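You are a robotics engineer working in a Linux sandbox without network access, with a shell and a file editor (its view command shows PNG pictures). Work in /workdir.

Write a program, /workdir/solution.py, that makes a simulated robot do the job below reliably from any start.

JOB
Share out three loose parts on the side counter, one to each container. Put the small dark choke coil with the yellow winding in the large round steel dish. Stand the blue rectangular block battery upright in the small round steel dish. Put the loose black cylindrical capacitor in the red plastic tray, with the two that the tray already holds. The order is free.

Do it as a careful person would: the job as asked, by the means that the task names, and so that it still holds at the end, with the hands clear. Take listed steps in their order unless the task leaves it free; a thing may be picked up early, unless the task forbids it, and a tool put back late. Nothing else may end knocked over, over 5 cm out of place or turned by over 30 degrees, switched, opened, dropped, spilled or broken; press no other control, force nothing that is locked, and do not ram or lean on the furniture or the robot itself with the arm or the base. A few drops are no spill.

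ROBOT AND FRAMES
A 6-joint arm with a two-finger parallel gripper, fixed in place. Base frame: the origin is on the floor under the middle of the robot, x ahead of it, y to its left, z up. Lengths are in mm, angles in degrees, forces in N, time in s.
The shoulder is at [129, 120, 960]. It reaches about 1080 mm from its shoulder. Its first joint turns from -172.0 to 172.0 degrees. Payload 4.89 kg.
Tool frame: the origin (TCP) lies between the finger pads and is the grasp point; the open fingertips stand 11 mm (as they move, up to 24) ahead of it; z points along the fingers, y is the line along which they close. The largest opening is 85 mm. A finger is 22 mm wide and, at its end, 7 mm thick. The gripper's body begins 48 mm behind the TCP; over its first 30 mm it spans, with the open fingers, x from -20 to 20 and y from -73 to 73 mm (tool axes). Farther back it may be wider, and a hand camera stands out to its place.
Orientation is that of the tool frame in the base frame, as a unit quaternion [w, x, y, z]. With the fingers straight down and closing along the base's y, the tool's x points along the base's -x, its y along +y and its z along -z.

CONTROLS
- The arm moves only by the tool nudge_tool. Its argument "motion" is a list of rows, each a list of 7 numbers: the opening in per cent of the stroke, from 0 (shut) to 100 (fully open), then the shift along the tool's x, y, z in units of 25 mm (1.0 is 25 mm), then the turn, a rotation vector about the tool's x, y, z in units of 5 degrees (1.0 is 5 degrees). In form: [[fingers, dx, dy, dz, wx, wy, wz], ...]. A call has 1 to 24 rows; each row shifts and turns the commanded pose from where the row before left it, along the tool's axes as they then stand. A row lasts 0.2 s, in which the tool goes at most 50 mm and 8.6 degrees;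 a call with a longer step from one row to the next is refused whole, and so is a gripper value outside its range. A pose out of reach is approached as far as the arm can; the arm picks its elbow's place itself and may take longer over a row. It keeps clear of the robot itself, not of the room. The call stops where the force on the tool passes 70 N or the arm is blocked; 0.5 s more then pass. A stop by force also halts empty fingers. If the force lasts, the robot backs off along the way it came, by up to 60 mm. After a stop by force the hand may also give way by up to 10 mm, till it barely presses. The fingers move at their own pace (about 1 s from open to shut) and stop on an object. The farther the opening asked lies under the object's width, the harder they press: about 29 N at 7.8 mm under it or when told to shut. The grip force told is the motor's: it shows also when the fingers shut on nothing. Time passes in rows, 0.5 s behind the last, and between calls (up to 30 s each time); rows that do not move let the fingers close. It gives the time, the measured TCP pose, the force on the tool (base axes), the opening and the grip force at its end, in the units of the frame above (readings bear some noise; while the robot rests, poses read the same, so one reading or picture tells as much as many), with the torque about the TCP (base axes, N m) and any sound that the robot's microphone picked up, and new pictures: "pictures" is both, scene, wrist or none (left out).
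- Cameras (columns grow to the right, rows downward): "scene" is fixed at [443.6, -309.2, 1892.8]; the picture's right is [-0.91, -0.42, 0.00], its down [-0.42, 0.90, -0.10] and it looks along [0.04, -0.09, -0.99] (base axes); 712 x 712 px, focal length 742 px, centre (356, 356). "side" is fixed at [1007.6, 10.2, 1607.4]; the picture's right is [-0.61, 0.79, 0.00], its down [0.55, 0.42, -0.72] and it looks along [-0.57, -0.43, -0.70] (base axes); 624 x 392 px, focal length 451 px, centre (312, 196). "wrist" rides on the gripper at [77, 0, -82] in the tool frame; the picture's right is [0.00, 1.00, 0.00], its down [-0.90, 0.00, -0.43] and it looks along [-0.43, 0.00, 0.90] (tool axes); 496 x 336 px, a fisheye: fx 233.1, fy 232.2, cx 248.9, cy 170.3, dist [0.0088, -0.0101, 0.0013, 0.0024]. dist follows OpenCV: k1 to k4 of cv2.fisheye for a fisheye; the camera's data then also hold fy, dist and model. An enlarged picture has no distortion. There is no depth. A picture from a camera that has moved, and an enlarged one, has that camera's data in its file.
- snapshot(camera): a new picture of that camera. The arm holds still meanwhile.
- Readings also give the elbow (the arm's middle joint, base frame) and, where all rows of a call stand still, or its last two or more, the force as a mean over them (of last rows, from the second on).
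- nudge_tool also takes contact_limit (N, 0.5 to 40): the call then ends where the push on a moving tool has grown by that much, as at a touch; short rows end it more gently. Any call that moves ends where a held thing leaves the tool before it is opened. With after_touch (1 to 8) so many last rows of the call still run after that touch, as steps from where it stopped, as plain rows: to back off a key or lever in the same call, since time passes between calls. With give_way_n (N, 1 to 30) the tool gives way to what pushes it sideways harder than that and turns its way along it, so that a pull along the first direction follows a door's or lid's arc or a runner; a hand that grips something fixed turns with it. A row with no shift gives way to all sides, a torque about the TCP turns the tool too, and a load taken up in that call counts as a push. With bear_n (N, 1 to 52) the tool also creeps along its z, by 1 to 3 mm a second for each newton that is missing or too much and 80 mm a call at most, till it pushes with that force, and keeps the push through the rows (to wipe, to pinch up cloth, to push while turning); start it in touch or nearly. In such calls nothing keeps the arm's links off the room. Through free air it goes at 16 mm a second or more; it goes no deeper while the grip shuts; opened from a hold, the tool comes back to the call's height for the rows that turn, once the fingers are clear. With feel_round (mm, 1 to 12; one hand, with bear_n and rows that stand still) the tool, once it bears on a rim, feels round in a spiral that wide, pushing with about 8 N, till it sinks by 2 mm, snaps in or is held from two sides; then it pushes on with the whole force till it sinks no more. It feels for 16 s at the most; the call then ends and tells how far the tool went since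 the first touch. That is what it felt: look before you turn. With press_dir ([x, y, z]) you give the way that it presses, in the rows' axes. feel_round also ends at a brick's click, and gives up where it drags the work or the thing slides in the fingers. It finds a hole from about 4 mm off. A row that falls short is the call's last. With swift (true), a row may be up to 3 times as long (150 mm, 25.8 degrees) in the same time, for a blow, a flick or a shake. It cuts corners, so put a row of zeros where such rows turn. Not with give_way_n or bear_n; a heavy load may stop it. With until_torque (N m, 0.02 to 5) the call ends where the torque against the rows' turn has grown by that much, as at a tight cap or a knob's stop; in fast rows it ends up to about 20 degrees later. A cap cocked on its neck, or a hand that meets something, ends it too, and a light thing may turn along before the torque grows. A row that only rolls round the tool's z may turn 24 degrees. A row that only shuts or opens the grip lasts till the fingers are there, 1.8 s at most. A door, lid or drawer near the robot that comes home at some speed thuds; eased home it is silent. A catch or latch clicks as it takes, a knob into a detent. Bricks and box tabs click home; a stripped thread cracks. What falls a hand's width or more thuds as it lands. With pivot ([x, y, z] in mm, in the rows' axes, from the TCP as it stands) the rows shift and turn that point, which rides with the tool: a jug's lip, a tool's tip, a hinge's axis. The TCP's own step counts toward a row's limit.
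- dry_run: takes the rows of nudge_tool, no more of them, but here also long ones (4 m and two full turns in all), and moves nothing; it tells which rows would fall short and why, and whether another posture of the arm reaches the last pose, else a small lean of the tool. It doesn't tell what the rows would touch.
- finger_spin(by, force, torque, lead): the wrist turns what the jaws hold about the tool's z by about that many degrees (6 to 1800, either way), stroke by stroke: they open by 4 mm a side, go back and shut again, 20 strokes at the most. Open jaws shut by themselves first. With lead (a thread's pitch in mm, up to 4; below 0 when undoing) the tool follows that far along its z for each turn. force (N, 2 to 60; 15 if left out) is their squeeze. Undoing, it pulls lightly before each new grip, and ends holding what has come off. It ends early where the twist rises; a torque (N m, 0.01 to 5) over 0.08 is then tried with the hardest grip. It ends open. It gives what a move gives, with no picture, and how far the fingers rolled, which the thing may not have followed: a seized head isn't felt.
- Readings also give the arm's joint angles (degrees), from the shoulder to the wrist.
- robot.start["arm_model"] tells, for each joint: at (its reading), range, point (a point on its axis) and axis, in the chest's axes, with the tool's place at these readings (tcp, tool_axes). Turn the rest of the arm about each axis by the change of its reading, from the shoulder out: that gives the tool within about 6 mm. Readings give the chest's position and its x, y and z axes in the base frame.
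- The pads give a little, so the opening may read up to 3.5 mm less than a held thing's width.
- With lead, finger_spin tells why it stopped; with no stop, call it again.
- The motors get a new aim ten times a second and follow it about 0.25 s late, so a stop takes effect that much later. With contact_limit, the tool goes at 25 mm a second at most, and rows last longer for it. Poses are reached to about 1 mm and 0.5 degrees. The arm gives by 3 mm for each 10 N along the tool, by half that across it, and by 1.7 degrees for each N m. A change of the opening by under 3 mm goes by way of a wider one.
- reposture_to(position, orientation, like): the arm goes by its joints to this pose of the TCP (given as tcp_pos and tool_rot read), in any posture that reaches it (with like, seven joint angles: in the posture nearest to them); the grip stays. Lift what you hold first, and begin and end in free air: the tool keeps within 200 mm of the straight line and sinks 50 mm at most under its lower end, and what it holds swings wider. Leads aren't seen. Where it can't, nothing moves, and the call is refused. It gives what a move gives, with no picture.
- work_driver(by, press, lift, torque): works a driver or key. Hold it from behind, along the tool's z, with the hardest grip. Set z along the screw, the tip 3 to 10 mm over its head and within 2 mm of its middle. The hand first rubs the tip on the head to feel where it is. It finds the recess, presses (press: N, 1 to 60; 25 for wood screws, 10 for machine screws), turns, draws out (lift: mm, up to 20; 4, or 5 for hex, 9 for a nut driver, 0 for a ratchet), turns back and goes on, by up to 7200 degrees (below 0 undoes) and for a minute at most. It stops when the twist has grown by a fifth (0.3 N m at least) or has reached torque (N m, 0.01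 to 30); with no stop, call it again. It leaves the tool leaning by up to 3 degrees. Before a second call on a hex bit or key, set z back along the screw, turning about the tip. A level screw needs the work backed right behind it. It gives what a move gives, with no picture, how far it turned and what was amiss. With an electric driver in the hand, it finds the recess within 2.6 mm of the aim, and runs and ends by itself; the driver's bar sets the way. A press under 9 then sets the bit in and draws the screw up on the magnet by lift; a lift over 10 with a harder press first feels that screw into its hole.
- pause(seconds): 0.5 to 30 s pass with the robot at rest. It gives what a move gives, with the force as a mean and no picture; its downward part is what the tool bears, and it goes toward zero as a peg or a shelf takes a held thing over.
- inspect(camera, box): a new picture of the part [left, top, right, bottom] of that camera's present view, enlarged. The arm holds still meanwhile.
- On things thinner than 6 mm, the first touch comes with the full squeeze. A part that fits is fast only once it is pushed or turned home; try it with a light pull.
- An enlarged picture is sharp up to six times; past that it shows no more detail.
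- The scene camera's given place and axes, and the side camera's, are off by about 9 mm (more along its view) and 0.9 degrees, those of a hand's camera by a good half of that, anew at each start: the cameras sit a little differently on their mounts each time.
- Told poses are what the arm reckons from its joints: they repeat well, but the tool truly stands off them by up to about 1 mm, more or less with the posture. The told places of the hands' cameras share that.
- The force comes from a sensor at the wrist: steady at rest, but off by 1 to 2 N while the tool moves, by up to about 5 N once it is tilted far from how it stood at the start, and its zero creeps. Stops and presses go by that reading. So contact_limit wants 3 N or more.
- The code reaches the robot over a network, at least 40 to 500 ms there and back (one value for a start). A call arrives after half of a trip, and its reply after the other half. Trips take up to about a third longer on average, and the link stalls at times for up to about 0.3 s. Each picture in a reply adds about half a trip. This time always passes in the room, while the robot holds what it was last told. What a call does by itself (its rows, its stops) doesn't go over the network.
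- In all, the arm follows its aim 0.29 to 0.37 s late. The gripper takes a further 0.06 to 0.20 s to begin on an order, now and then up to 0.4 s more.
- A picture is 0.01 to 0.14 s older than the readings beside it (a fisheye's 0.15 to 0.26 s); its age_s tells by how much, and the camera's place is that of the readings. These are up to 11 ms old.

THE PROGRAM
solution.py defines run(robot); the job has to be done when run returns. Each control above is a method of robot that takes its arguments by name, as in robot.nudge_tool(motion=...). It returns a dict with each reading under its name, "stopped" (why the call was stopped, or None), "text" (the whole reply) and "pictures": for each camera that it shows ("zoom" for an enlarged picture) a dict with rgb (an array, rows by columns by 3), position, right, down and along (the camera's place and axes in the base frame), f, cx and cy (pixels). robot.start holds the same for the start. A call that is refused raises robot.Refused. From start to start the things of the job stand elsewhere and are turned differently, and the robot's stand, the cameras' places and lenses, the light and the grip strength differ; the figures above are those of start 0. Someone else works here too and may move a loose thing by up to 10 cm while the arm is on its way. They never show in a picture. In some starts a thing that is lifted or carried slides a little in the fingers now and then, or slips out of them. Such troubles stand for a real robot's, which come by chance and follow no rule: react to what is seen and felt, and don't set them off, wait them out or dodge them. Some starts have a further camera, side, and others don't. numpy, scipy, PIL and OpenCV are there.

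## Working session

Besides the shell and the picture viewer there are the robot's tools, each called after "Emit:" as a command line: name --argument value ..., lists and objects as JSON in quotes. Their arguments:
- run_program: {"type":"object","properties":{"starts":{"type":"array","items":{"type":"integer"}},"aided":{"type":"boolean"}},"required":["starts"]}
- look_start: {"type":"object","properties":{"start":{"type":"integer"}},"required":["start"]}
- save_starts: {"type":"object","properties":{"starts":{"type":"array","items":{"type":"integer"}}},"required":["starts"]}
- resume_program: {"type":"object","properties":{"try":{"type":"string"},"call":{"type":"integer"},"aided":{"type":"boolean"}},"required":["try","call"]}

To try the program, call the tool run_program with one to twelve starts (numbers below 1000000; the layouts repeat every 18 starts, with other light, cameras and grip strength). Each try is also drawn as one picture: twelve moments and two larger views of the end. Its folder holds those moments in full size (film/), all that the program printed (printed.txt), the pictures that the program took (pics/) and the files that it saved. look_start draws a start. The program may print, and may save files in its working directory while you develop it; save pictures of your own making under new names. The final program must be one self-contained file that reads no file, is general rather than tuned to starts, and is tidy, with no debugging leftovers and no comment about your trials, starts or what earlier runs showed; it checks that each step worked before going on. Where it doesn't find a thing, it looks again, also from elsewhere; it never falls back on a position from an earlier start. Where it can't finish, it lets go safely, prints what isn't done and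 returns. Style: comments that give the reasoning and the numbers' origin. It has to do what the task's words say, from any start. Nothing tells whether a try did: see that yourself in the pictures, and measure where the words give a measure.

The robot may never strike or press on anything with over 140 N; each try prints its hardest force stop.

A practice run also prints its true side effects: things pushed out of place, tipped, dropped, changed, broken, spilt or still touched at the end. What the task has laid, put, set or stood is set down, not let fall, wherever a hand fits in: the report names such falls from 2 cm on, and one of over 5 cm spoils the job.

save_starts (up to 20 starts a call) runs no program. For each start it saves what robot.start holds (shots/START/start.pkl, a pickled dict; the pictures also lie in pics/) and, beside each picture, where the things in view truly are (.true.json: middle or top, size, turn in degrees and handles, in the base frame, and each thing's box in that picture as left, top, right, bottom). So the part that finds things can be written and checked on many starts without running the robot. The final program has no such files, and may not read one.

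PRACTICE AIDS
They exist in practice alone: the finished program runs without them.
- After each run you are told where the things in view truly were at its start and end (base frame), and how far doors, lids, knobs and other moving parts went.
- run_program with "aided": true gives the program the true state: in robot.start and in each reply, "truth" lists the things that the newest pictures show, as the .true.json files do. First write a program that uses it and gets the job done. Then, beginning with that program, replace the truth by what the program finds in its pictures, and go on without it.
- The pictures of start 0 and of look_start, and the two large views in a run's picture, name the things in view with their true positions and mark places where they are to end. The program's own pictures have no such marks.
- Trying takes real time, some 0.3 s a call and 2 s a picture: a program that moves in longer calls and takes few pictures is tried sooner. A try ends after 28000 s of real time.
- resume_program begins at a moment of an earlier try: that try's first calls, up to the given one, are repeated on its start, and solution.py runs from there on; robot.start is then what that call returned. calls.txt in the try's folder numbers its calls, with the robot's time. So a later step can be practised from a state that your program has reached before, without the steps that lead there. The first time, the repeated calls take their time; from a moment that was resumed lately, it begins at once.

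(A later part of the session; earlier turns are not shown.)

```bash
cd /workdir; cat > lib0.py <<'EOF'
import numpy as np, pickle
from scipy.spatial.transform import Rotation as Rot
def pose(r):
    w,x,y,z=r['tool_rot']; return np.array(r['tcp_pos'],float),Rot.from_quat([x,y,z,w]).as_matrix()
def down(yaw,tilt=0):
    return Rot.from_euler('z',yaw,degrees=True).as_matrix()@np.diag([-1.,1,-1])@Rot.from_euler('y',tilt,degrees=True).as_matrix()
class A:
    def __init__(s,robot): s.r=robot; s.last=robot.start; s.g=100
    def go(s,p,R,g=None,step=40,pictures='none',**kw):
        if g is not None: s.g=g
        p0,R0=pose(s.last); p=np.array(p,float)
        rv=Rot.from_matrix(R0.T@R).as_rotvec()
        n=int(max(1,np.ceil(np.linalg.norm(p-p0)/step),np.ceil(np.degrees(np.linalg.norm(rv))/8)))
        rows=[]
        for i in range(n):
            Ri=R0@Rot.from_rotvec(rv*i/n).as_matrix()
            rows.append([s.g,*(Ri.T@(p-p0)/n/25),*(np.degrees(rv)/n/5)])
        rows=[[float(v) for v in r] for r in rows]
        for i in range(0,n,24):
            s.last=s.r.nudge_tool(motion=rows[i:i+24],pictures=pictures,**kw)
        print('go',p.round(1),'->',s.last['tcp_pos'],s.last['stopped'],s.last['joint angles'],s.last['finger_gap'],s.last['wrist_force'])
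        return s.last
EOF
cat lib0.py > solution.py; cat >> solution.py <<'EOF'
def run(robot):
    a=A(robot); T={t['name']:t for t in robot.start['truth']} if isinstance(robot.start['truth'],list) else robot.start['truth']
    print(robot.start['truth'])
    out={}
    def keep(n,r): out[n]=r
    for n,t in T.items():
        if 'box' in t: print(n,t['box'])
    keep('z1',robot.inspect(camera='scene',box=[140,240,290,390]))
    print(out['z1']['text'],{k:(v if k!='rgb' else v.shape) for k,v in out['z1']['pictures']['zoom'].items()})
    keep('z2',robot.inspect(camera='scene',box=[350,250,590,490]))
    keep('z3',robot.inspect(camera='side',box=[170,250,320,370]))
    keep('z4',robot.inspect(camera='side',box=[230,120,400,260]))
    for n,p in [('bat',[690,-367]),('cho',[823,-414]),('cap',[610,-342])]:
        r=a.go(p+[930],down(0),pictures='wrist'); keep(n,r)
        keep(n+'z',robot.inspect(camera='wrist',box=[190,70,310,190]))
    print(out['batz']['text'],{k:(v if k!='rgb' else v.shape) for k,v in out['batz']['pictures']['zoom'].items()})
    a.go([610,-342,1030],down(0))
    keep('tray',a.go([334,-392,1030],down(-64+90),pictures='both'))
    keep('dish',a.go([486,-528,1000],down(0),pictures='both'))
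    keep('dish2',a.go([696,-607,950],down(0),pictures='both'))
    c=robot.start['pictures']['side']
    P=c['position']+600*c['along']+70*c['down']
    z=c['down']; x=c['along']; R=np.c_[x,np.cross(z,x),z]
    R=Rot.from_matrix(R).as_matrix()
    a.go([650,-250,1200],down(0))
    for g in (100,45,25):
        a.go(P,R,g); a.go(P,R,g)
        keep(f'hy{g}',robot.inspect(camera='side',box=[202,60,422,280]))
    a.go(P,R@Rot.from_euler('z',90,degrees=True).as_matrix(),25)
    keep('hx',robot.inspect(camera='side',box=[202,60,422,280]))
    pickle.dump(out,open('out.pkl','wb'))
EOF
```

```text
(no output)
```

Emit:
run_program --starts '[0]' --aided true

```text
start 0: the program ran to its end; ended at 38 s after 26 calls; force stops 0; side effects: none; picture: runs/002_start0/film.png
truly, at the start (base frame, mm): old choke middle [823.0, -414.0, 806.0], turned 145.0 degrees; sorting dish middle [696.0, -607.0, 811.0], turned -91.0 degrees; block battery middle [690.0, -367.0, 814.0], turned -158.0 degrees; screw dish top [486.0, -528.0, 794.0], turned 3.0 degrees; new capacitor middle [610.0, -342.0, 805.0], turned 41.0 degrees; scrap tray middle [334.0, -392.0, 852.0], turned -64.0 degrees
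truly, at the end (base frame, mm): old choke middle [823.0, -414.0, 806.0], turned 145.0 degrees; sorting dish middle [696.0, -607.0, 811.0], turned -91.0 degrees; block battery middle [690.0, -367.0, 814.0], turned -158.0 degrees; screw dish top [486.0, -528.0, 794.0], turned 3.0 degrees; new capacitor middle [610.0, -342.0, 805.0], turned 41.0 degrees; scrap tray middle [334.0, -392.0, 852.0], turned -64.0 degrees; old choke middle [658.0, -431.0, 804.0], turned -135.0 degrees
truly, parts that move: top counter drawer slides from 0 (shut) to 290 (open) mm: 0 at the start, 0 to 0 on the way, 0 at the end; lead drawer slides from 0 (shut) to 290 (open) mm: 250 at the start, 250 to 250 on the way, 250 at the end; glue gun trigger turns from 0 (shut) to 12 (open) degrees: -0 at the start, -0 to -0 on the way, -0 at the end
 [[231.0, -442.0, 855.0]]}]
4.75 times; it has an f, cx and cy of its own {'position': array([ 443.6, -309.2, 1892.8]), 'right': array([-0.9087, -0.4175,  0.    ]), 'down': array([-0.4153,  0.9038, -0.1029]), 'along': array([ 0.0429, -0.0935, -0.9947]), 'f': 3520.4, 'cx': 1025.3, 'cy': 550.6, 'age_s': 0.016, 'rgb': (712, 712, 3)}
go [ 690. -367.  930.] -> [690.0, -367.0, 929.3] None [-40.8, 35.8, 0.0, 74.1, 109.7, 90.0, -40.8] 85.2 [0.2, -0.4, -0.2]
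go [ 823. -414.  930.] -> [822.6, -413.1, 930.0] None [-37.3, 59.3, 0.0, 31.4, 90.6, 90.1, -37.4] 85.2 [-0.1, -0.1, -0.9]
go [ 610. -342.  930.] -> [609.8, -341.8, 929.7] None [-43.9, 25.0, 0.0, 91.3, 116.9, 89.7, -44.0] 85.2 [0.6, -0.3, -0.2]
3.78 times; it has an f, cx and cy of its own {'position': array([ 613.1, -365.9, 1010.7]), 'right': array([-3.e-04,  1.e+00,  1.e-03]), 'down': array([ 9.025e-01, -1.000e-04,  4.308e-01]), 'along': array([ 0.4308,  0.0011, -0.9025]), 'f': 882.0, 'cx': 243.2, 'cy': 417.5, 'age_s': 0.155, 'rgb': (496, 496, 3)}
go [ 610. -342. 1030.] -> [610.1, -341.7, 1029.9] None [-43.7, 20.9, 0.0, 81.6, 102.5, 90.1, -43.8] 85.2 [0.4, 0.2, -0.7]
go [ 334. -392. 1030.] -> [334.7, -392.5, 1030.1] None [-71.3, -2.1, 0.0, 108.8, 106.7, 90.0, -97.5] 85.2 [0.7, -0.3, -0.7]
go [ 486. -528. 1000.] -> [485.5, -528.3, 999.9] None [-62.4, 26.0, 0.0, 78.8, 104.7, 90.3, -62.5] 85.2 [0.7, -0.1, -0.4]
go [ 696. -607.  950.] -> [696.1, -607.4, 950.3] None [-52.5, 63.4, 0.0, 20.4, 83.7, 90.0, -52.1] 85.2 [0.4, -0.1, -0.5]
go [ 650. -250. 1200.] -> [646.8, -250.5, 1200.1] None [-35.3, 19.1, 0.0, 59.0, 78.3, 89.9, -35.3] 85.2 [0.6, 0.3, -0.5]
go [ 705.3 -221.  1138.3] -> [705.3, -221.0, 1138.9] None [-45.1, 14.4, 0.0, 86.2, 107.9, 46.2, -79.8] 85.2 [1.3, -0.4, -0.3]
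go [ 705.3 -221.  1138.3] -> [705.4, -221.4, 1137.8] None [-45.2, 14.5, 0.0, 86.2, 107.6, 45.9, -79.7] 85.2 [0.7, -0.4, -0.6]
go [ 705.3 -221.  1138.3] -> [705.3, -220.5, 1138.9] None [-45.2, 14.3, 0.0, 86.4, 107.9, 46.0, -79.7] 38.4 [1.2, -0.9, -0.3]
go [ 705.3 -221.  1138.3] -> [705.6, -221.4, 1137.7] None [-45.2, 14.5, 0.0, 86.3, 107.9, 46.0, -79.7] 38.4 [1.3, -0.8, -0.7]
go [ 705.3 -221.  1138.3] -> [705.2, -220.6, 1138.6] None [-45.2, 14.3, 0.0, 86.4, 107.9, 46.0, -79.7] 21.7 [1.2, -0.9, -0.5]
go [ 705.3 -221.  1138.3] -> [705.7, -221.2, 1137.9] None [-45.0, 14.5, 0.0, 86.0, 107.6, 46.5, -79.6] 21.7 [1.3, -0.2, -0.8]
go [ 705.3 -221.  1138.3] -> [705.5, -221.2, 1138.0] None [-45.2, 14.3, 0.0, 86.6, 108.3, 45.9, 10.2] 21.7 [1.2, -0.3, -0.7]
```

```bash
cd /workdir; ls runs/002_start0 runs/002_start0/pics; cat runs/002_start0/calls.txt | cut -c1-150 | head -8; python3 -c "
import pickle,cv2,numpy as np
o=pickle.load(open('runs/002_start0/out.pkl','rb'))
def g(n,c='zoom',s=(600,600)):
    im=o[n]['pictures'][c]['rgb'][...,::-1]; print(n,im.shape)
    k=min(s[0]/im.shape[1],s[1]/im.shape[0]); im=cv2.resize(im,None,fx=k,fy=k,interpolation=cv2.INTER_CUBIC)
    out=np.zeros((s[1],s[0],3),np.uint8); out[:im.shape[0],:im.shape[1]]=im[:s[1],:s[0]]; return out
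cv2.imwrite('tmp/a.png',np.vstack([np.hstack([g('z1'),g('z2'),g('z3')]),np.hstack([g('batz'),g('choz'),g('capz')])]))
s=(744,504)
cv2.imwrite('tmp/b.png',np.vstack([np.hstack([g('bat','wrist',s),g('tray','wrist',s)]),np.hstack([g('dish','wrist',s),g('dish2','wrist',s)])]))
s=(700,700)
cv2.imwrite('tmp/c.png',np.vstack([np.hstack([g('hy100',s=s),g('hy45',s=s)]),np.hstack([g('hy25',s=s),g('hx',s=s)])]))
print(o['batz']['text'])
"
```

```text
runs/002_start0:
calls.txt
film
film.png
out.pkl
pics
printed.txt
solution.py

runs/002_start0/pics:
000_scene.json
000_scene.png
000_side.json
000_side.png
000_wrist.json
000_wrist.png
001_zoom.json
001_zoom.png
002_zoom.json
002_zoom.png
003_zoom.json
003_zoom.png
004_zoom.json
004_zoom.png
005_wrist.json
005_wrist.png
007_zoom.json
007_zoom.png
008_wrist.json
008_wrist.png
009_zoom.json
009_zoom.png
010_wrist.json
010_wrist.png
012_zoom.json
012_zoom.png
014_scene.json
014_scene.png
014_wrist.json
014_wrist.png
015_scene.json
015_scene.png
015_wrist.json
015_wrist.png
016_scene.json
016_scene.png
016_wrist.json
016_wrist.png
021_zoom.json
021_zoom.png
024_zoom.json
024_zoom.png
028_zoom.json
028_zoom.png
031_zoom.json
031_zoom.png
1 0.2 s inspect
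2 0.6 s inspect
3 1.1 s inspect
4 1.6 s inspect
5 5.0 s nudge_tool
6 5.5 s inspect
7 7.4 s nudge_tool
8 7.9 s inspect
z1 (712, 712, 3)
z2 (712, 712, 3)
z3 (392, 624, 3)
batz (496, 496, 3)
choz (496, 496, 3)
capz (496, 496, 3)
bat (336, 496, 3)
tray (336, 496, 3)
dish (336, 496, 3)
dish2 (336, 496, 3)
hy100 (392, 624, 3)
hy45 (392, 624, 3)
hy25 (392, 624, 3)
hx (392, 624, 3)
3.78 times; it has an f, cx and cy of its own
```

View /workdir/tmp/a.png

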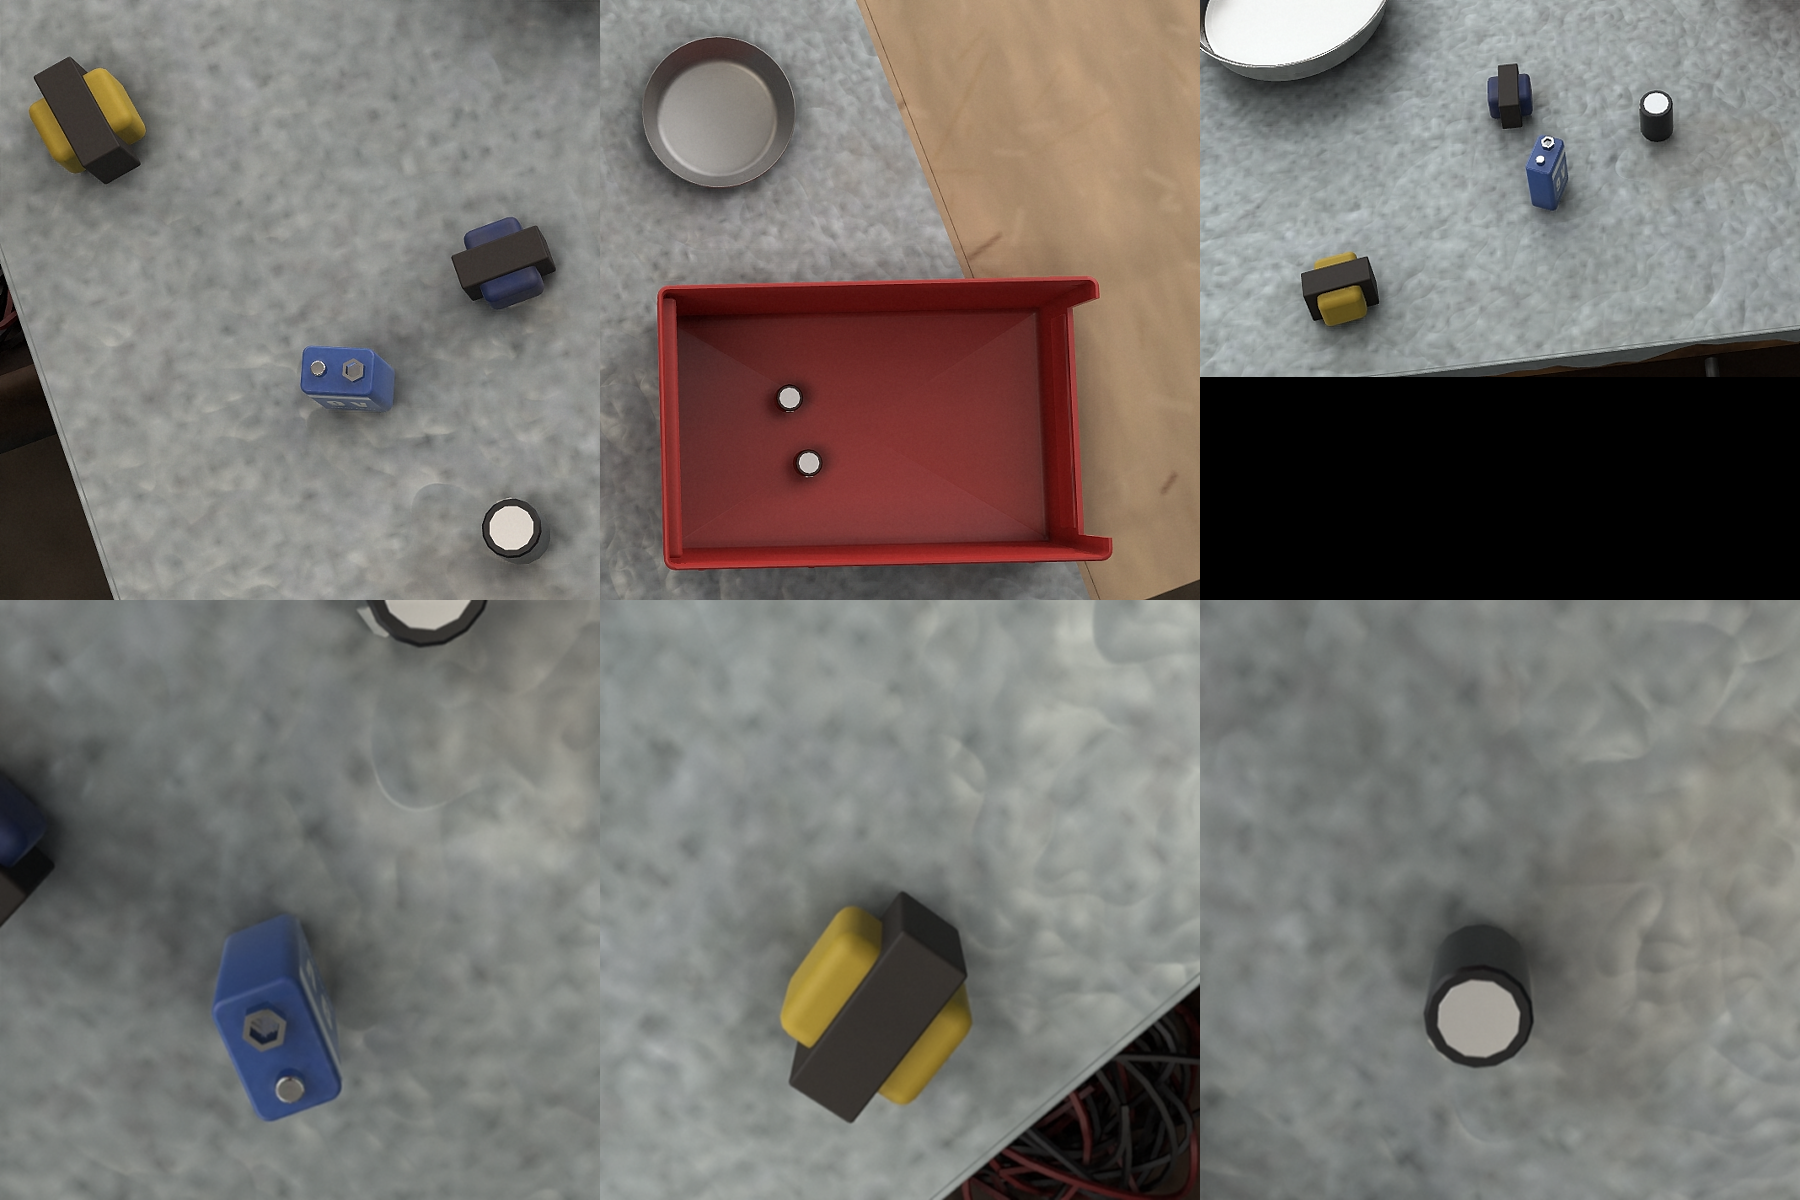

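View /workdir/tmp/b.png

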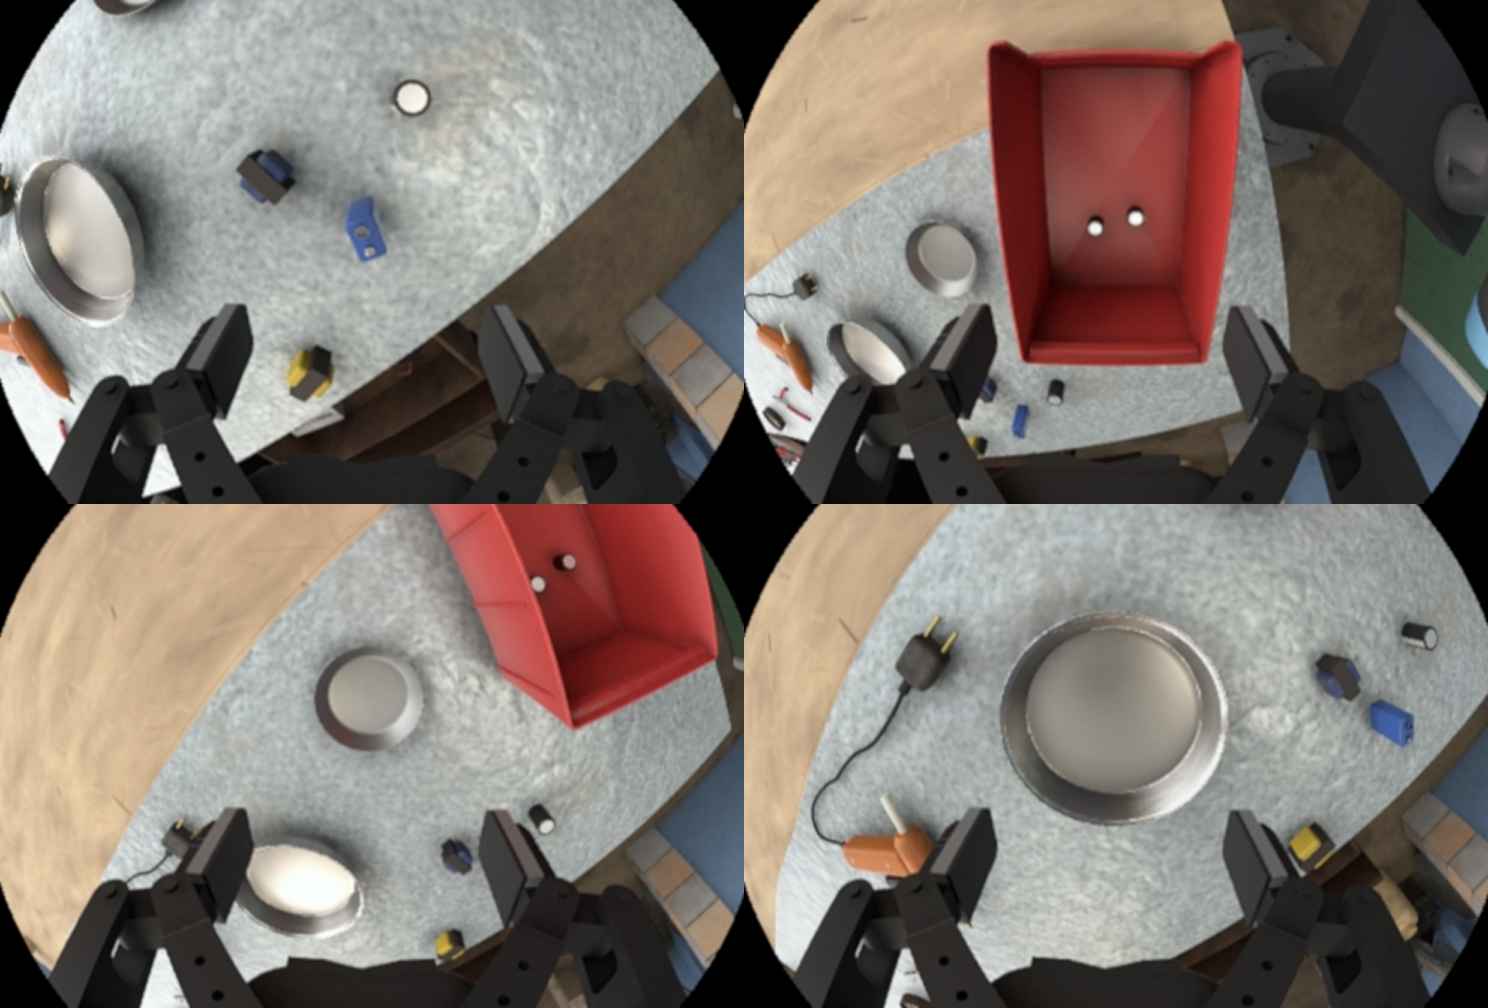

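View /workdir/tmp/c.png

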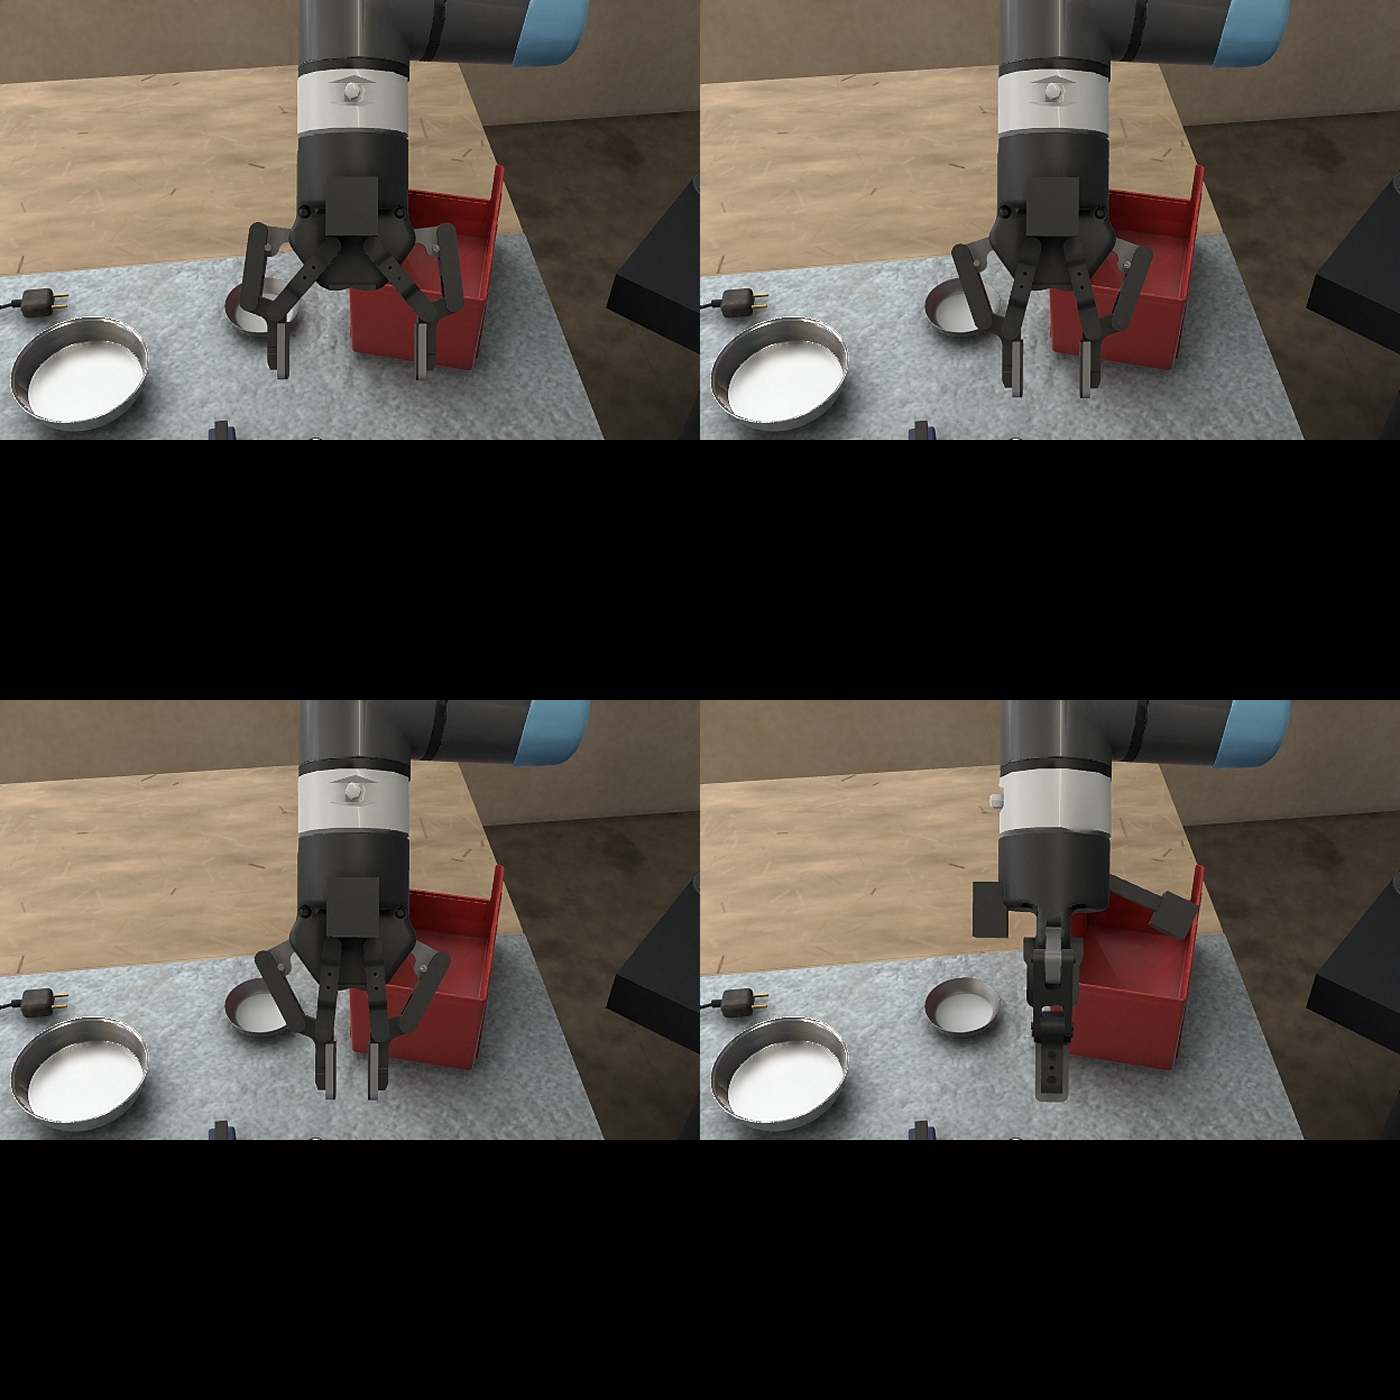

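```bash
cd /workdir; cat lib0.py > solution.py; cat >> solution.py <<'EOF'
def run(robot):
    a=A(robot); T={t['name']:np.array(t.get('centre',t.get('top'))) for t in robot.start['truth']}
    out={'truth':robot.start['truth']}
    def shot(n,box=None):
        r=robot.pause(seconds=0.5)
        s=robot.snapshot(camera='wrist') if box is None else robot.inspect(camera='wrist',box=box)
        out[n]=(r,s); a.last=r
        print(n,r['tcp_pos'],r['tool_rot'],list(s))
    c=np.array([600,-380.])
    for i,(yaw,tilt,h) in enumerate([(-130,0,1010),(-130,30,1010),(-40,-15,1030),(-40,25,1080),(50,0,1010),(50,30,1010)]):
        R=down(yaw,tilt); 
        ax=R@[-0.2,0,0.98]; cam=np.r_[c,790]-ax*(h+80-790)/-ax[2]
        a.go(cam-R@[77,0,-82],R); shot(f'c{i}')
        if i==0: shot('c0z',[98,0,398,230])
    for n,h in [('scrap tray',330),('screw dish',230),('sorting dish',260)]:
        for j,(yaw,tilt) in enumerate([(20,0),(-110,0),(-45,-20)]):
            R=down(yaw,tilt); ax=R@[-0.43,0,0.9]; cam=np.r_[T[n][:2],810]-ax*(h)/-ax[2]
            a.go(cam-R@[77,0,-82],R); 
            w={'scrap tray':130,'screw dish':60,'sorting dish':80}[n]
            shot(f'{n}{j}',[249-w,170-w,249+w,170+w])
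    pickle.dump(out,open('out.pkl','wb'))
EOF
```

```text
(no output)
```

Emit:
run_program --starts '[0,4,8]' --aided true

```text
start 0: the program ran to its end; ended at 76 s after 47 calls; force stops 0; side effects: none; picture: runs/003_start0/film.png
truly, at the start (base frame, mm): old choke middle [823.0, -414.0, 806.0], turned 145.0 degrees; sorting dish middle [696.0, -607.0, 811.0], turned -91.0 degrees; block battery middle [690.0, -367.0, 814.0], turned -158.0 degrees; screw dish top [486.0, -528.0, 794.0], turned 3.0 degrees; new capacitor middle [610.0, -342.0, 805.0], turned 41.0 degrees; scrap tray middle [334.0, -392.0, 852.0], turned -64.0 degrees
truly, at the end (base frame, mm): old choke middle [823.0, -414.0, 806.0], turned 145.0 degrees; sorting dish middle [696.0, -607.0, 811.0], turned -91.0 degrees; block battery middle [690.0, -367.0, 814.0], turned -158.0 degrees; screw dish top [486.0, -528.0, 794.0], turned 3.0 degrees; new capacitor middle [610.0, -342.0, 805.0], turned 41.0 degrees; scrap tray middle [334.0, -392.0, 852.0], turned -64.0 degrees; old choke middle [658.0, -431.0, 804.0], turned -135.0 degrees; screw dish middle [486.0, -528.0, 800.0], turned 3.0 degrees; burst capacitor middle [352.0, -361.0, 803.0], turned -154.0 degrees; glue gun plug middle [647.0, -749.0, 801.0], turned -135.0 degrees; top counter drawer middle [540.0, -301.0, 626.0], slid to 0.0 (shut 0.0, open 290.0)
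truly, parts that move: top counter drawer slides from 0 (shut) to 290 (open) mm: 0 at the start, 0 to 0 on the way, 0 at the end; glue gun trigger turns from 0 (shut) to 12 (open) degrees: -0 at the start, -0 to -0 on the way, -0 at the end
6 1058. ] -> [257.1, -417.0, 1060.3] None [-81.4, -5.7, 0.0, 107.6, 101.9, 90.3, -101.0] 85.2 [0.2, 0.1, -0.2]
scrap tray0 [257.6, -416.9, 1060.2] [-0.004, -0.17, 0.985, 0.0] ['stopped', 'text', '1.49 times; it has an f, cx and cy of its own', 'truth', 'pictures']
go [ 361.6 -316.2 1058. ] -> [361.1, -316.6, 1058.1] None [-64.4, -9.3, 0.0, 110.9, 101.6, 89.9, 45.4] 85.2 [0.5, -0.1, -0.4]
scrap tray1 [360.9, -316.7, 1058.1] [0.0, 0.818, 0.576, 0.002] ['stopped', 'text', '1.49 times; it has an f, cx and cy of its own', 'truth', 'pictures']
go [ 167.2 -225.2 1089.3] -> [168.1, -224.7, 1089.6] None [-124.0, -58.3, 0.0, 129.5, 75.4, 70.4, -78.1] 85.2 [0.7, 0.2, -1.2]
scrap tray2 [168.0, -224.6, 1089.5] [0.159, 0.379, 0.909, -0.068] ['stopped', 'text', '1.49 times; it has an f, cx and cy of its own', 'truth', 'pictures']
go [ 455.1 -539.2  958. ] -> [456.8, -537.7, 958.3] None [-65.2, 26.4, 0.0, 84.6, 110.8, 89.8, -85.2] 85.2 [0.2, -0.4, -0.7]
screw dish0 [457.0, -538.2, 958.6] [0.002, -0.173, 0.985, 0.0] ['stopped', 'text', '3.94 times; it has an f, cx and cy of its own', 'truth', 'pictures']
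go [ 497.2 -497.1  958. ] -> [496.1, -496.5, 958.4] None [-60.3, 25.4, 0.0, 86.1, 111.6, 90.1, 49.2] 85.2 [0.5, -1.2, -0.3]
screw dish1 [496.1, -496.4, 958.4] [0.001, 0.817, 0.577, -0.002] ['stopped', 'text', '3.94 times; it has an f, cx and cy of its own', 'truth', 'pictures']
go [ 391.3 -433.3  989.3] -> [392.2, -433.1, 989.7] None [-70.7, 1.5, 0.0, 119.0, 138.7, 81.3, -24.2] 85.2 [0.2, 0.2, -0.3]
screw dish2 [392.2, -433.3, 989.6] [0.161, 0.379, 0.909, -0.064] ['stopped', 'text', '3.94 times; it has an f, cx and cy of its own', 'truth', 'pictures']
go [ 651.6 -623.2  988. ] -> [651.2, -623.3, 987.7] None [-55.5, 57.7, 0.0, 26.1, 83.6, 89.9, -75.7] 85.2 [0.6, 0.0, -0.7]
sorting dish0 [650.9, -623.3, 988.1] [0.001, -0.174, 0.985, 0.0] ['stopped', 'text', '2.85 times; it has an f, cx and cy of its own', 'truth', 'pictures']
go [ 712.2 -562.6  988. ] -> [713.0, -562.9, 987.7] None [-49.6, 58.7, 0.0, 24.0, 82.6, 90.3, 60.5] 85.2 [-0.2, -0.2, -0.6]
sorting dish1 [713.0, -562.9, 987.6] [0.0, 0.82, 0.573, -0.002] ['stopped', 'text', '2.85 times; it has an f, cx and cy of its own', 'truth', 'pictures']
go [ 579.7 -490.7 1019.3] -> [579.0, -489.7, 1019.6] None [-55.5, 21.7, 0.0, 89.6, 131.0, 86.2, -9.9] 85.2 [0.7, 0.5, -0.7]
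sorting dish2 [579.0, -490.0, 1019.7] [0.161, 0.377, 0.91, -0.065] ['stopped', 'text', '2.85 times; it has an f, cx and cy of its own', 'truth', 'pictures']

start 4: the program ran to its end; ended at 65 s after 47 calls; force stops 0; side effects: none; picture: runs/003_start4/film.png
truly, at the start (base frame, mm): old choke middle [579.0, -478.0, 806.0], turned 160.0 degrees; sorting dish middle [722.0, -539.0, 811.0], turned -117.0 degrees; block battery middle [477.0, -136.0, 814.0], turned 177.0 degrees; screw dish top [549.0, -281.0, 794.0], turned -154.0 degrees; new capacitor middle [727.0, -253.0, 805.0], turned 94.0 degrees; scrap tray middle [368.0, -349.0, 852.0], turned 36.0 degrees
truly, at the end (base frame, mm): old choke middle [579.0, -478.0, 806.0], turned 160.0 degrees; sorting dish middle [722.0, -539.0, 811.0], turned -117.0 degrees; block battery middle [477.0, -136.0, 814.0], turned 177.0 degrees; screw dish top [549.0, -281.0, 794.0], turned -154.0 degrees; new capacitor middle [727.0, -253.0, 805.0], turned 94.0 degrees; scrap tray middle [368.0, -349.0, 852.0], turned 36.0 degrees; old choke middle [658.0, -360.0, 804.0], turned -135.0 degrees; screw dish middle [549.0, -281.0, 800.0], turned -154.0 degrees; glue gun plug middle [647.0, -678.0, 801.0], turned -135.0 degrees; burst capacitor middle [359.0, -306.0, 803.0], turned -54.0 degrees; burst capacitor middle [335.0, -336.0, 803.0], turned -54.0 degrees
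truly, parts that move: glue gun trigger turns from 0 (shut) to 12 (open) degrees: -0 at the start, -0 to -0 on the way, -0 at the end
] -> [291.5, -375.7, 1058.0] None [-76.2, -8.6, 0.0, 110.4, 101.8, 89.8, -96.1] 85.2 [0.6, 0.5, 0.1]
scrap tray0 [291.7, -375.7, 1057.9] [0.001, -0.172, 0.985, 0.001] ['stopped', 'text', '1.49 times; it has an f, cx and cy of its own', 'truth', 'pictures']
go [ 395.6 -273.2 1058. ] -> [395.6, -273.1, 1057.6] None [-57.1, -9.7, 0.0, 111.3, 101.4, 90.1, 53.0] 85.2 [0.1, -0.2, -0.2]
scrap tray1 [395.5, -273.5, 1057.8] [-0.001, 0.819, 0.574, 0.0] ['stopped', 'text', '1.49 times; it has an f, cx and cy of its own', 'truth', 'pictures']
go [ 201.2 -182.2 1089.3] -> [201.6, -183.1, 1088.6] None [-120.7, -66.0, 0.0, 129.8, 69.4, 70.5, -74.8] 85.2 [0.4, 0.4, -0.5]
scrap tray2 [201.5, -182.2, 1088.7] [0.16, 0.377, 0.91, -0.067] ['stopped', 'text', '1.49 times; it has an f, cx and cy of its own', 'truth', 'pictures']
go [ 518.1 -292.2  958. ] -> [518.1, -292.1, 958.2] None [-46.8, 10.5, 0.0, 106.5, 117.0, 90.0, -66.7] 85.2 [-0.1, 0.2, 0.0]
screw dish0 [518.0, -292.3, 958.3] [0.001, -0.173, 0.985, -0.001] ['stopped', 'text', '3.94 times; it has an f, cx and cy of its own', 'truth', 'pictures']
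go [ 560.2 -250.1  958. ] -> [559.4, -249.9, 958.4] None [-40.4, 12.5, 0.0, 103.9, 116.1, 90.2, 69.6] 85.2 [-0.6, -0.4, -0.3]
screw dish1 [559.5, -249.9, 958.5] [-0.002, 0.818, 0.575, -0.002] ['stopped', 'text', '3.94 times; it has an f, cx and cy of its own', 'truth', 'pictures']
go [ 454.3 -186.3  989.3] -> [454.8, -185.8, 988.4] None [-42.7, -14.1, 0.0, 133.3, 139.6, 90.8, 2.3] 85.2 [0.3, 0.3, -0.8]
screw dish2 [454.8, -185.7, 988.4] [0.163, 0.377, 0.909, -0.067] ['stopped', 'text', '3.94 times; it has an f, cx and cy of its own', 'truth', 'pictures']
go [ 677.6 -555.2  988. ] -> [678.1, -555.1, 986.9] None [-51.3, 50.8, 0.0, 39.0, 89.5, 89.8, -71.5] 85.2 [-0.2, 0.2, -0.2]
sorting dish0 [678.0, -555.0, 987.2] [0.0, -0.175, 0.985, 0.003] ['stopped', 'text', '2.85 times; it has an f, cx and cy of its own', 'truth', 'pictures']
go [ 738.2 -494.6  988. ] -> [738.3, -495.1, 987.5] None [-45.2, 52.6, 0.0, 35.7, 88.2, 90.2, 64.9] 85.2 [-0.4, -0.5, -0.2]
sorting dish1 [738.1, -495.1, 987.7] [0.0, 0.819, 0.574, -0.002] ['stopped', 'text', '2.85 times; it has an f, cx and cy of its own', 'truth', 'pictures']
go [ 605.7 -422.7 1019.3] -> [605.7, -422.0, 1018.4] None [-49.6, 18.7, 0.0, 94.2, 133.2, 88.2, -4.3] 85.2 [0.3, 0.7, -0.4]
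sorting dish2 [605.9, -422.1, 1018.3] [0.164, 0.377, 0.909, -0.066] ['stopped', 'text', '2.85 times; it has an f, cx and cy of its own', 'truth', 'pictures']

start 8: the program ran to its end; ended at 74 s after 47 calls; force stops 0; side effects: none; picture: runs/003_start8/film.png
truly, at the start (base frame, mm): old choke middle [745.0, -266.0, 806.0], turned 63.0 degrees; sorting dish middle [706.0, -564.0, 811.0], turned -57.0 degrees; block battery middle [637.0, -187.0, 814.0], turned -158.0 degrees; screw dish top [585.0, -440.0, 794.0], turned 0.0 degrees; new capacitor middle [594.0, -205.0, 805.0], turned -54.0 degrees; scrap tray middle [397.0, -315.0, 852.0], turned -116.0 degrees; burst capacitor middle [432.0, -310.0, 803.0], turned 154.0 degrees; burst capacitor middle [425.0, -348.0, 803.0], turned 154.0 degrees; old choke middle [658.0, -360.0, 804.0], turned -135.0 degrees
truly, at the end (base frame, mm): old choke middle [745.0, -266.0, 806.0], turned 63.0 degrees; sorting dish middle [706.0, -564.0, 811.0], turned -57.0 degrees; block battery middle [637.0, -187.0, 814.0], turned -158.0 degrees; screw dish top [585.0, -440.0, 794.0], turned 0.0 degrees; new capacitor middle [594.0, -205.0, 805.0], turned -54.0 degrees; scrap tray middle [397.0, -315.0, 852.0], turned -116.0 degrees; screw dish middle [585.0, -440.0, 800.0], turned 0.0 degrees; old choke middle [658.0, -360.0, 804.0], turned -135.0 degrees; burst capacitor middle [425.0, -348.0, 803.0], turned 154.0 degrees; burst capacitor middle [432.0, -310.0, 803.0], turned 154.0 degrees; glue gun plug middle [647.0, -678.0, 801.0], turned -135.0 degrees
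truly, parts that move: glue gun trigger turns from 0 (shut) to 12 (open) degrees: -0 at the start, -0 to -0 on the way, -0 at the end
-> [321.3, -342.4, 1058.7] None [-70.7, -10.2, 0.0, 111.6, 101.6, 90.1, -90.8] 85.3 [0.6, -0.2, 0.1]
scrap tray0 [321.7, -342.3, 1058.5] [-0.003, -0.175, 0.985, -0.001] ['stopped', 'text', '1.49 times; it has an f, cx and cy of its own', 'truth', 'pictures']
go [ 424.6 -239.2 1058. ] -> [424.2, -240.4, 1058.9] None [-51.4, -9.3, 0.0, 110.9, 101.5, 89.9, 58.6] 85.3 [0.3, -0.6, 0.2]
scrap tray1 [424.1, -240.4, 1059.0] [0.0, 0.819, 0.574, 0.002] ['stopped', 'text', '1.49 times; it has an f, cx and cy of its own', 'truth', 'pictures']
go [ 230.2 -148.2 1089.3] -> [230.6, -147.1, 1088.9] None [-107.8, -68.5, 0.0, 130.5, 71.7, 72.3, -61.2] 85.3 [-0.2, 0.1, -0.1]
scrap tray2 [230.7, -147.2, 1089.1] [0.161, 0.379, 0.909, -0.068] ['stopped', 'text', '1.49 times; it has an f, cx and cy of its own', 'truth', 'pictures']
go [ 554.1 -451.2  958. ] -> [555.1, -450.4, 957.3] None [-53.9, 26.6, 0.0, 84.4, 110.9, 89.9, -74.0] 85.3 [0.4, 0.0, 1.0]
screw dish0 [555.0, -450.4, 957.2] [0.0, -0.175, 0.985, 0.002] ['stopped', 'text', '3.94 times; it has an f, cx and cy of its own', 'truth', 'pictures']
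go [ 596.2 -409.1  958. ] -> [596.0, -409.5, 957.8] None [-48.8, 27.3, 0.0, 83.3, 110.4, 90.2, 61.5] 85.3 [-0.1, -0.1, 0.2]
screw dish1 [596.0, -409.5, 957.7] [-0.001, 0.82, 0.573, -0.002] ['stopped', 'text', '3.94 times; it has an f, cx and cy of its own', 'truth', 'pictures']
go [ 490.3 -345.3  989.3] -> [490.2, -345.6, 988.7] None [-54.4, 2.6, 0.0, 118.5, 141.0, 86.5, -8.6] 85.3 [0.3, 0.1, -0.6]
screw dish2 [490.4, -345.4, 988.7] [0.162, 0.379, 0.909, -0.065] ['stopped', 'text', '3.94 times; it has an f, cx and cy of its own', 'truth', 'pictures']
go [ 661.6 -580.2  988. ] -> [661.5, -579.5, 989.0] None [-53.2, 51.5, 0.0, 37.6, 89.1, 89.9, -73.3] 85.3 [0.1, -0.1, -0.1]
sorting dish0 [661.5, -579.5, 988.9] [0.002, -0.174, 0.985, -0.001] ['stopped', 'text', '2.85 times; it has an f, cx and cy of its own', 'truth', 'pictures']
go [ 722.2 -519.6  988. ] -> [722.0, -520.1, 986.9] None [-47.2, 53.3, 0.0, 34.5, 87.6, 90.4, 63.0] 85.3 [-0.1, -0.6, 0.1]
sorting dish1 [721.9, -520.1, 986.8] [-0.002, 0.82, 0.573, -0.003] ['stopped', 'text', '2.85 times; it has an f, cx and cy of its own', 'truth', 'pictures']
go [ 589.7 -447.7 1019.3] -> [589.6, -447.8, 1018.8] None [-52.3, 19.1, 0.0, 93.4, 132.7, 87.4, -6.8] 85.3 [-0.3, -0.3, -0.3]
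sorting dish2 [589.7, -447.9, 1018.6] [0.162, 0.377, 0.909, -0.067] ['stopped', 'text', '2.85 times; it has an f, cx and cy of its own', 'truth', 'pictures']
```

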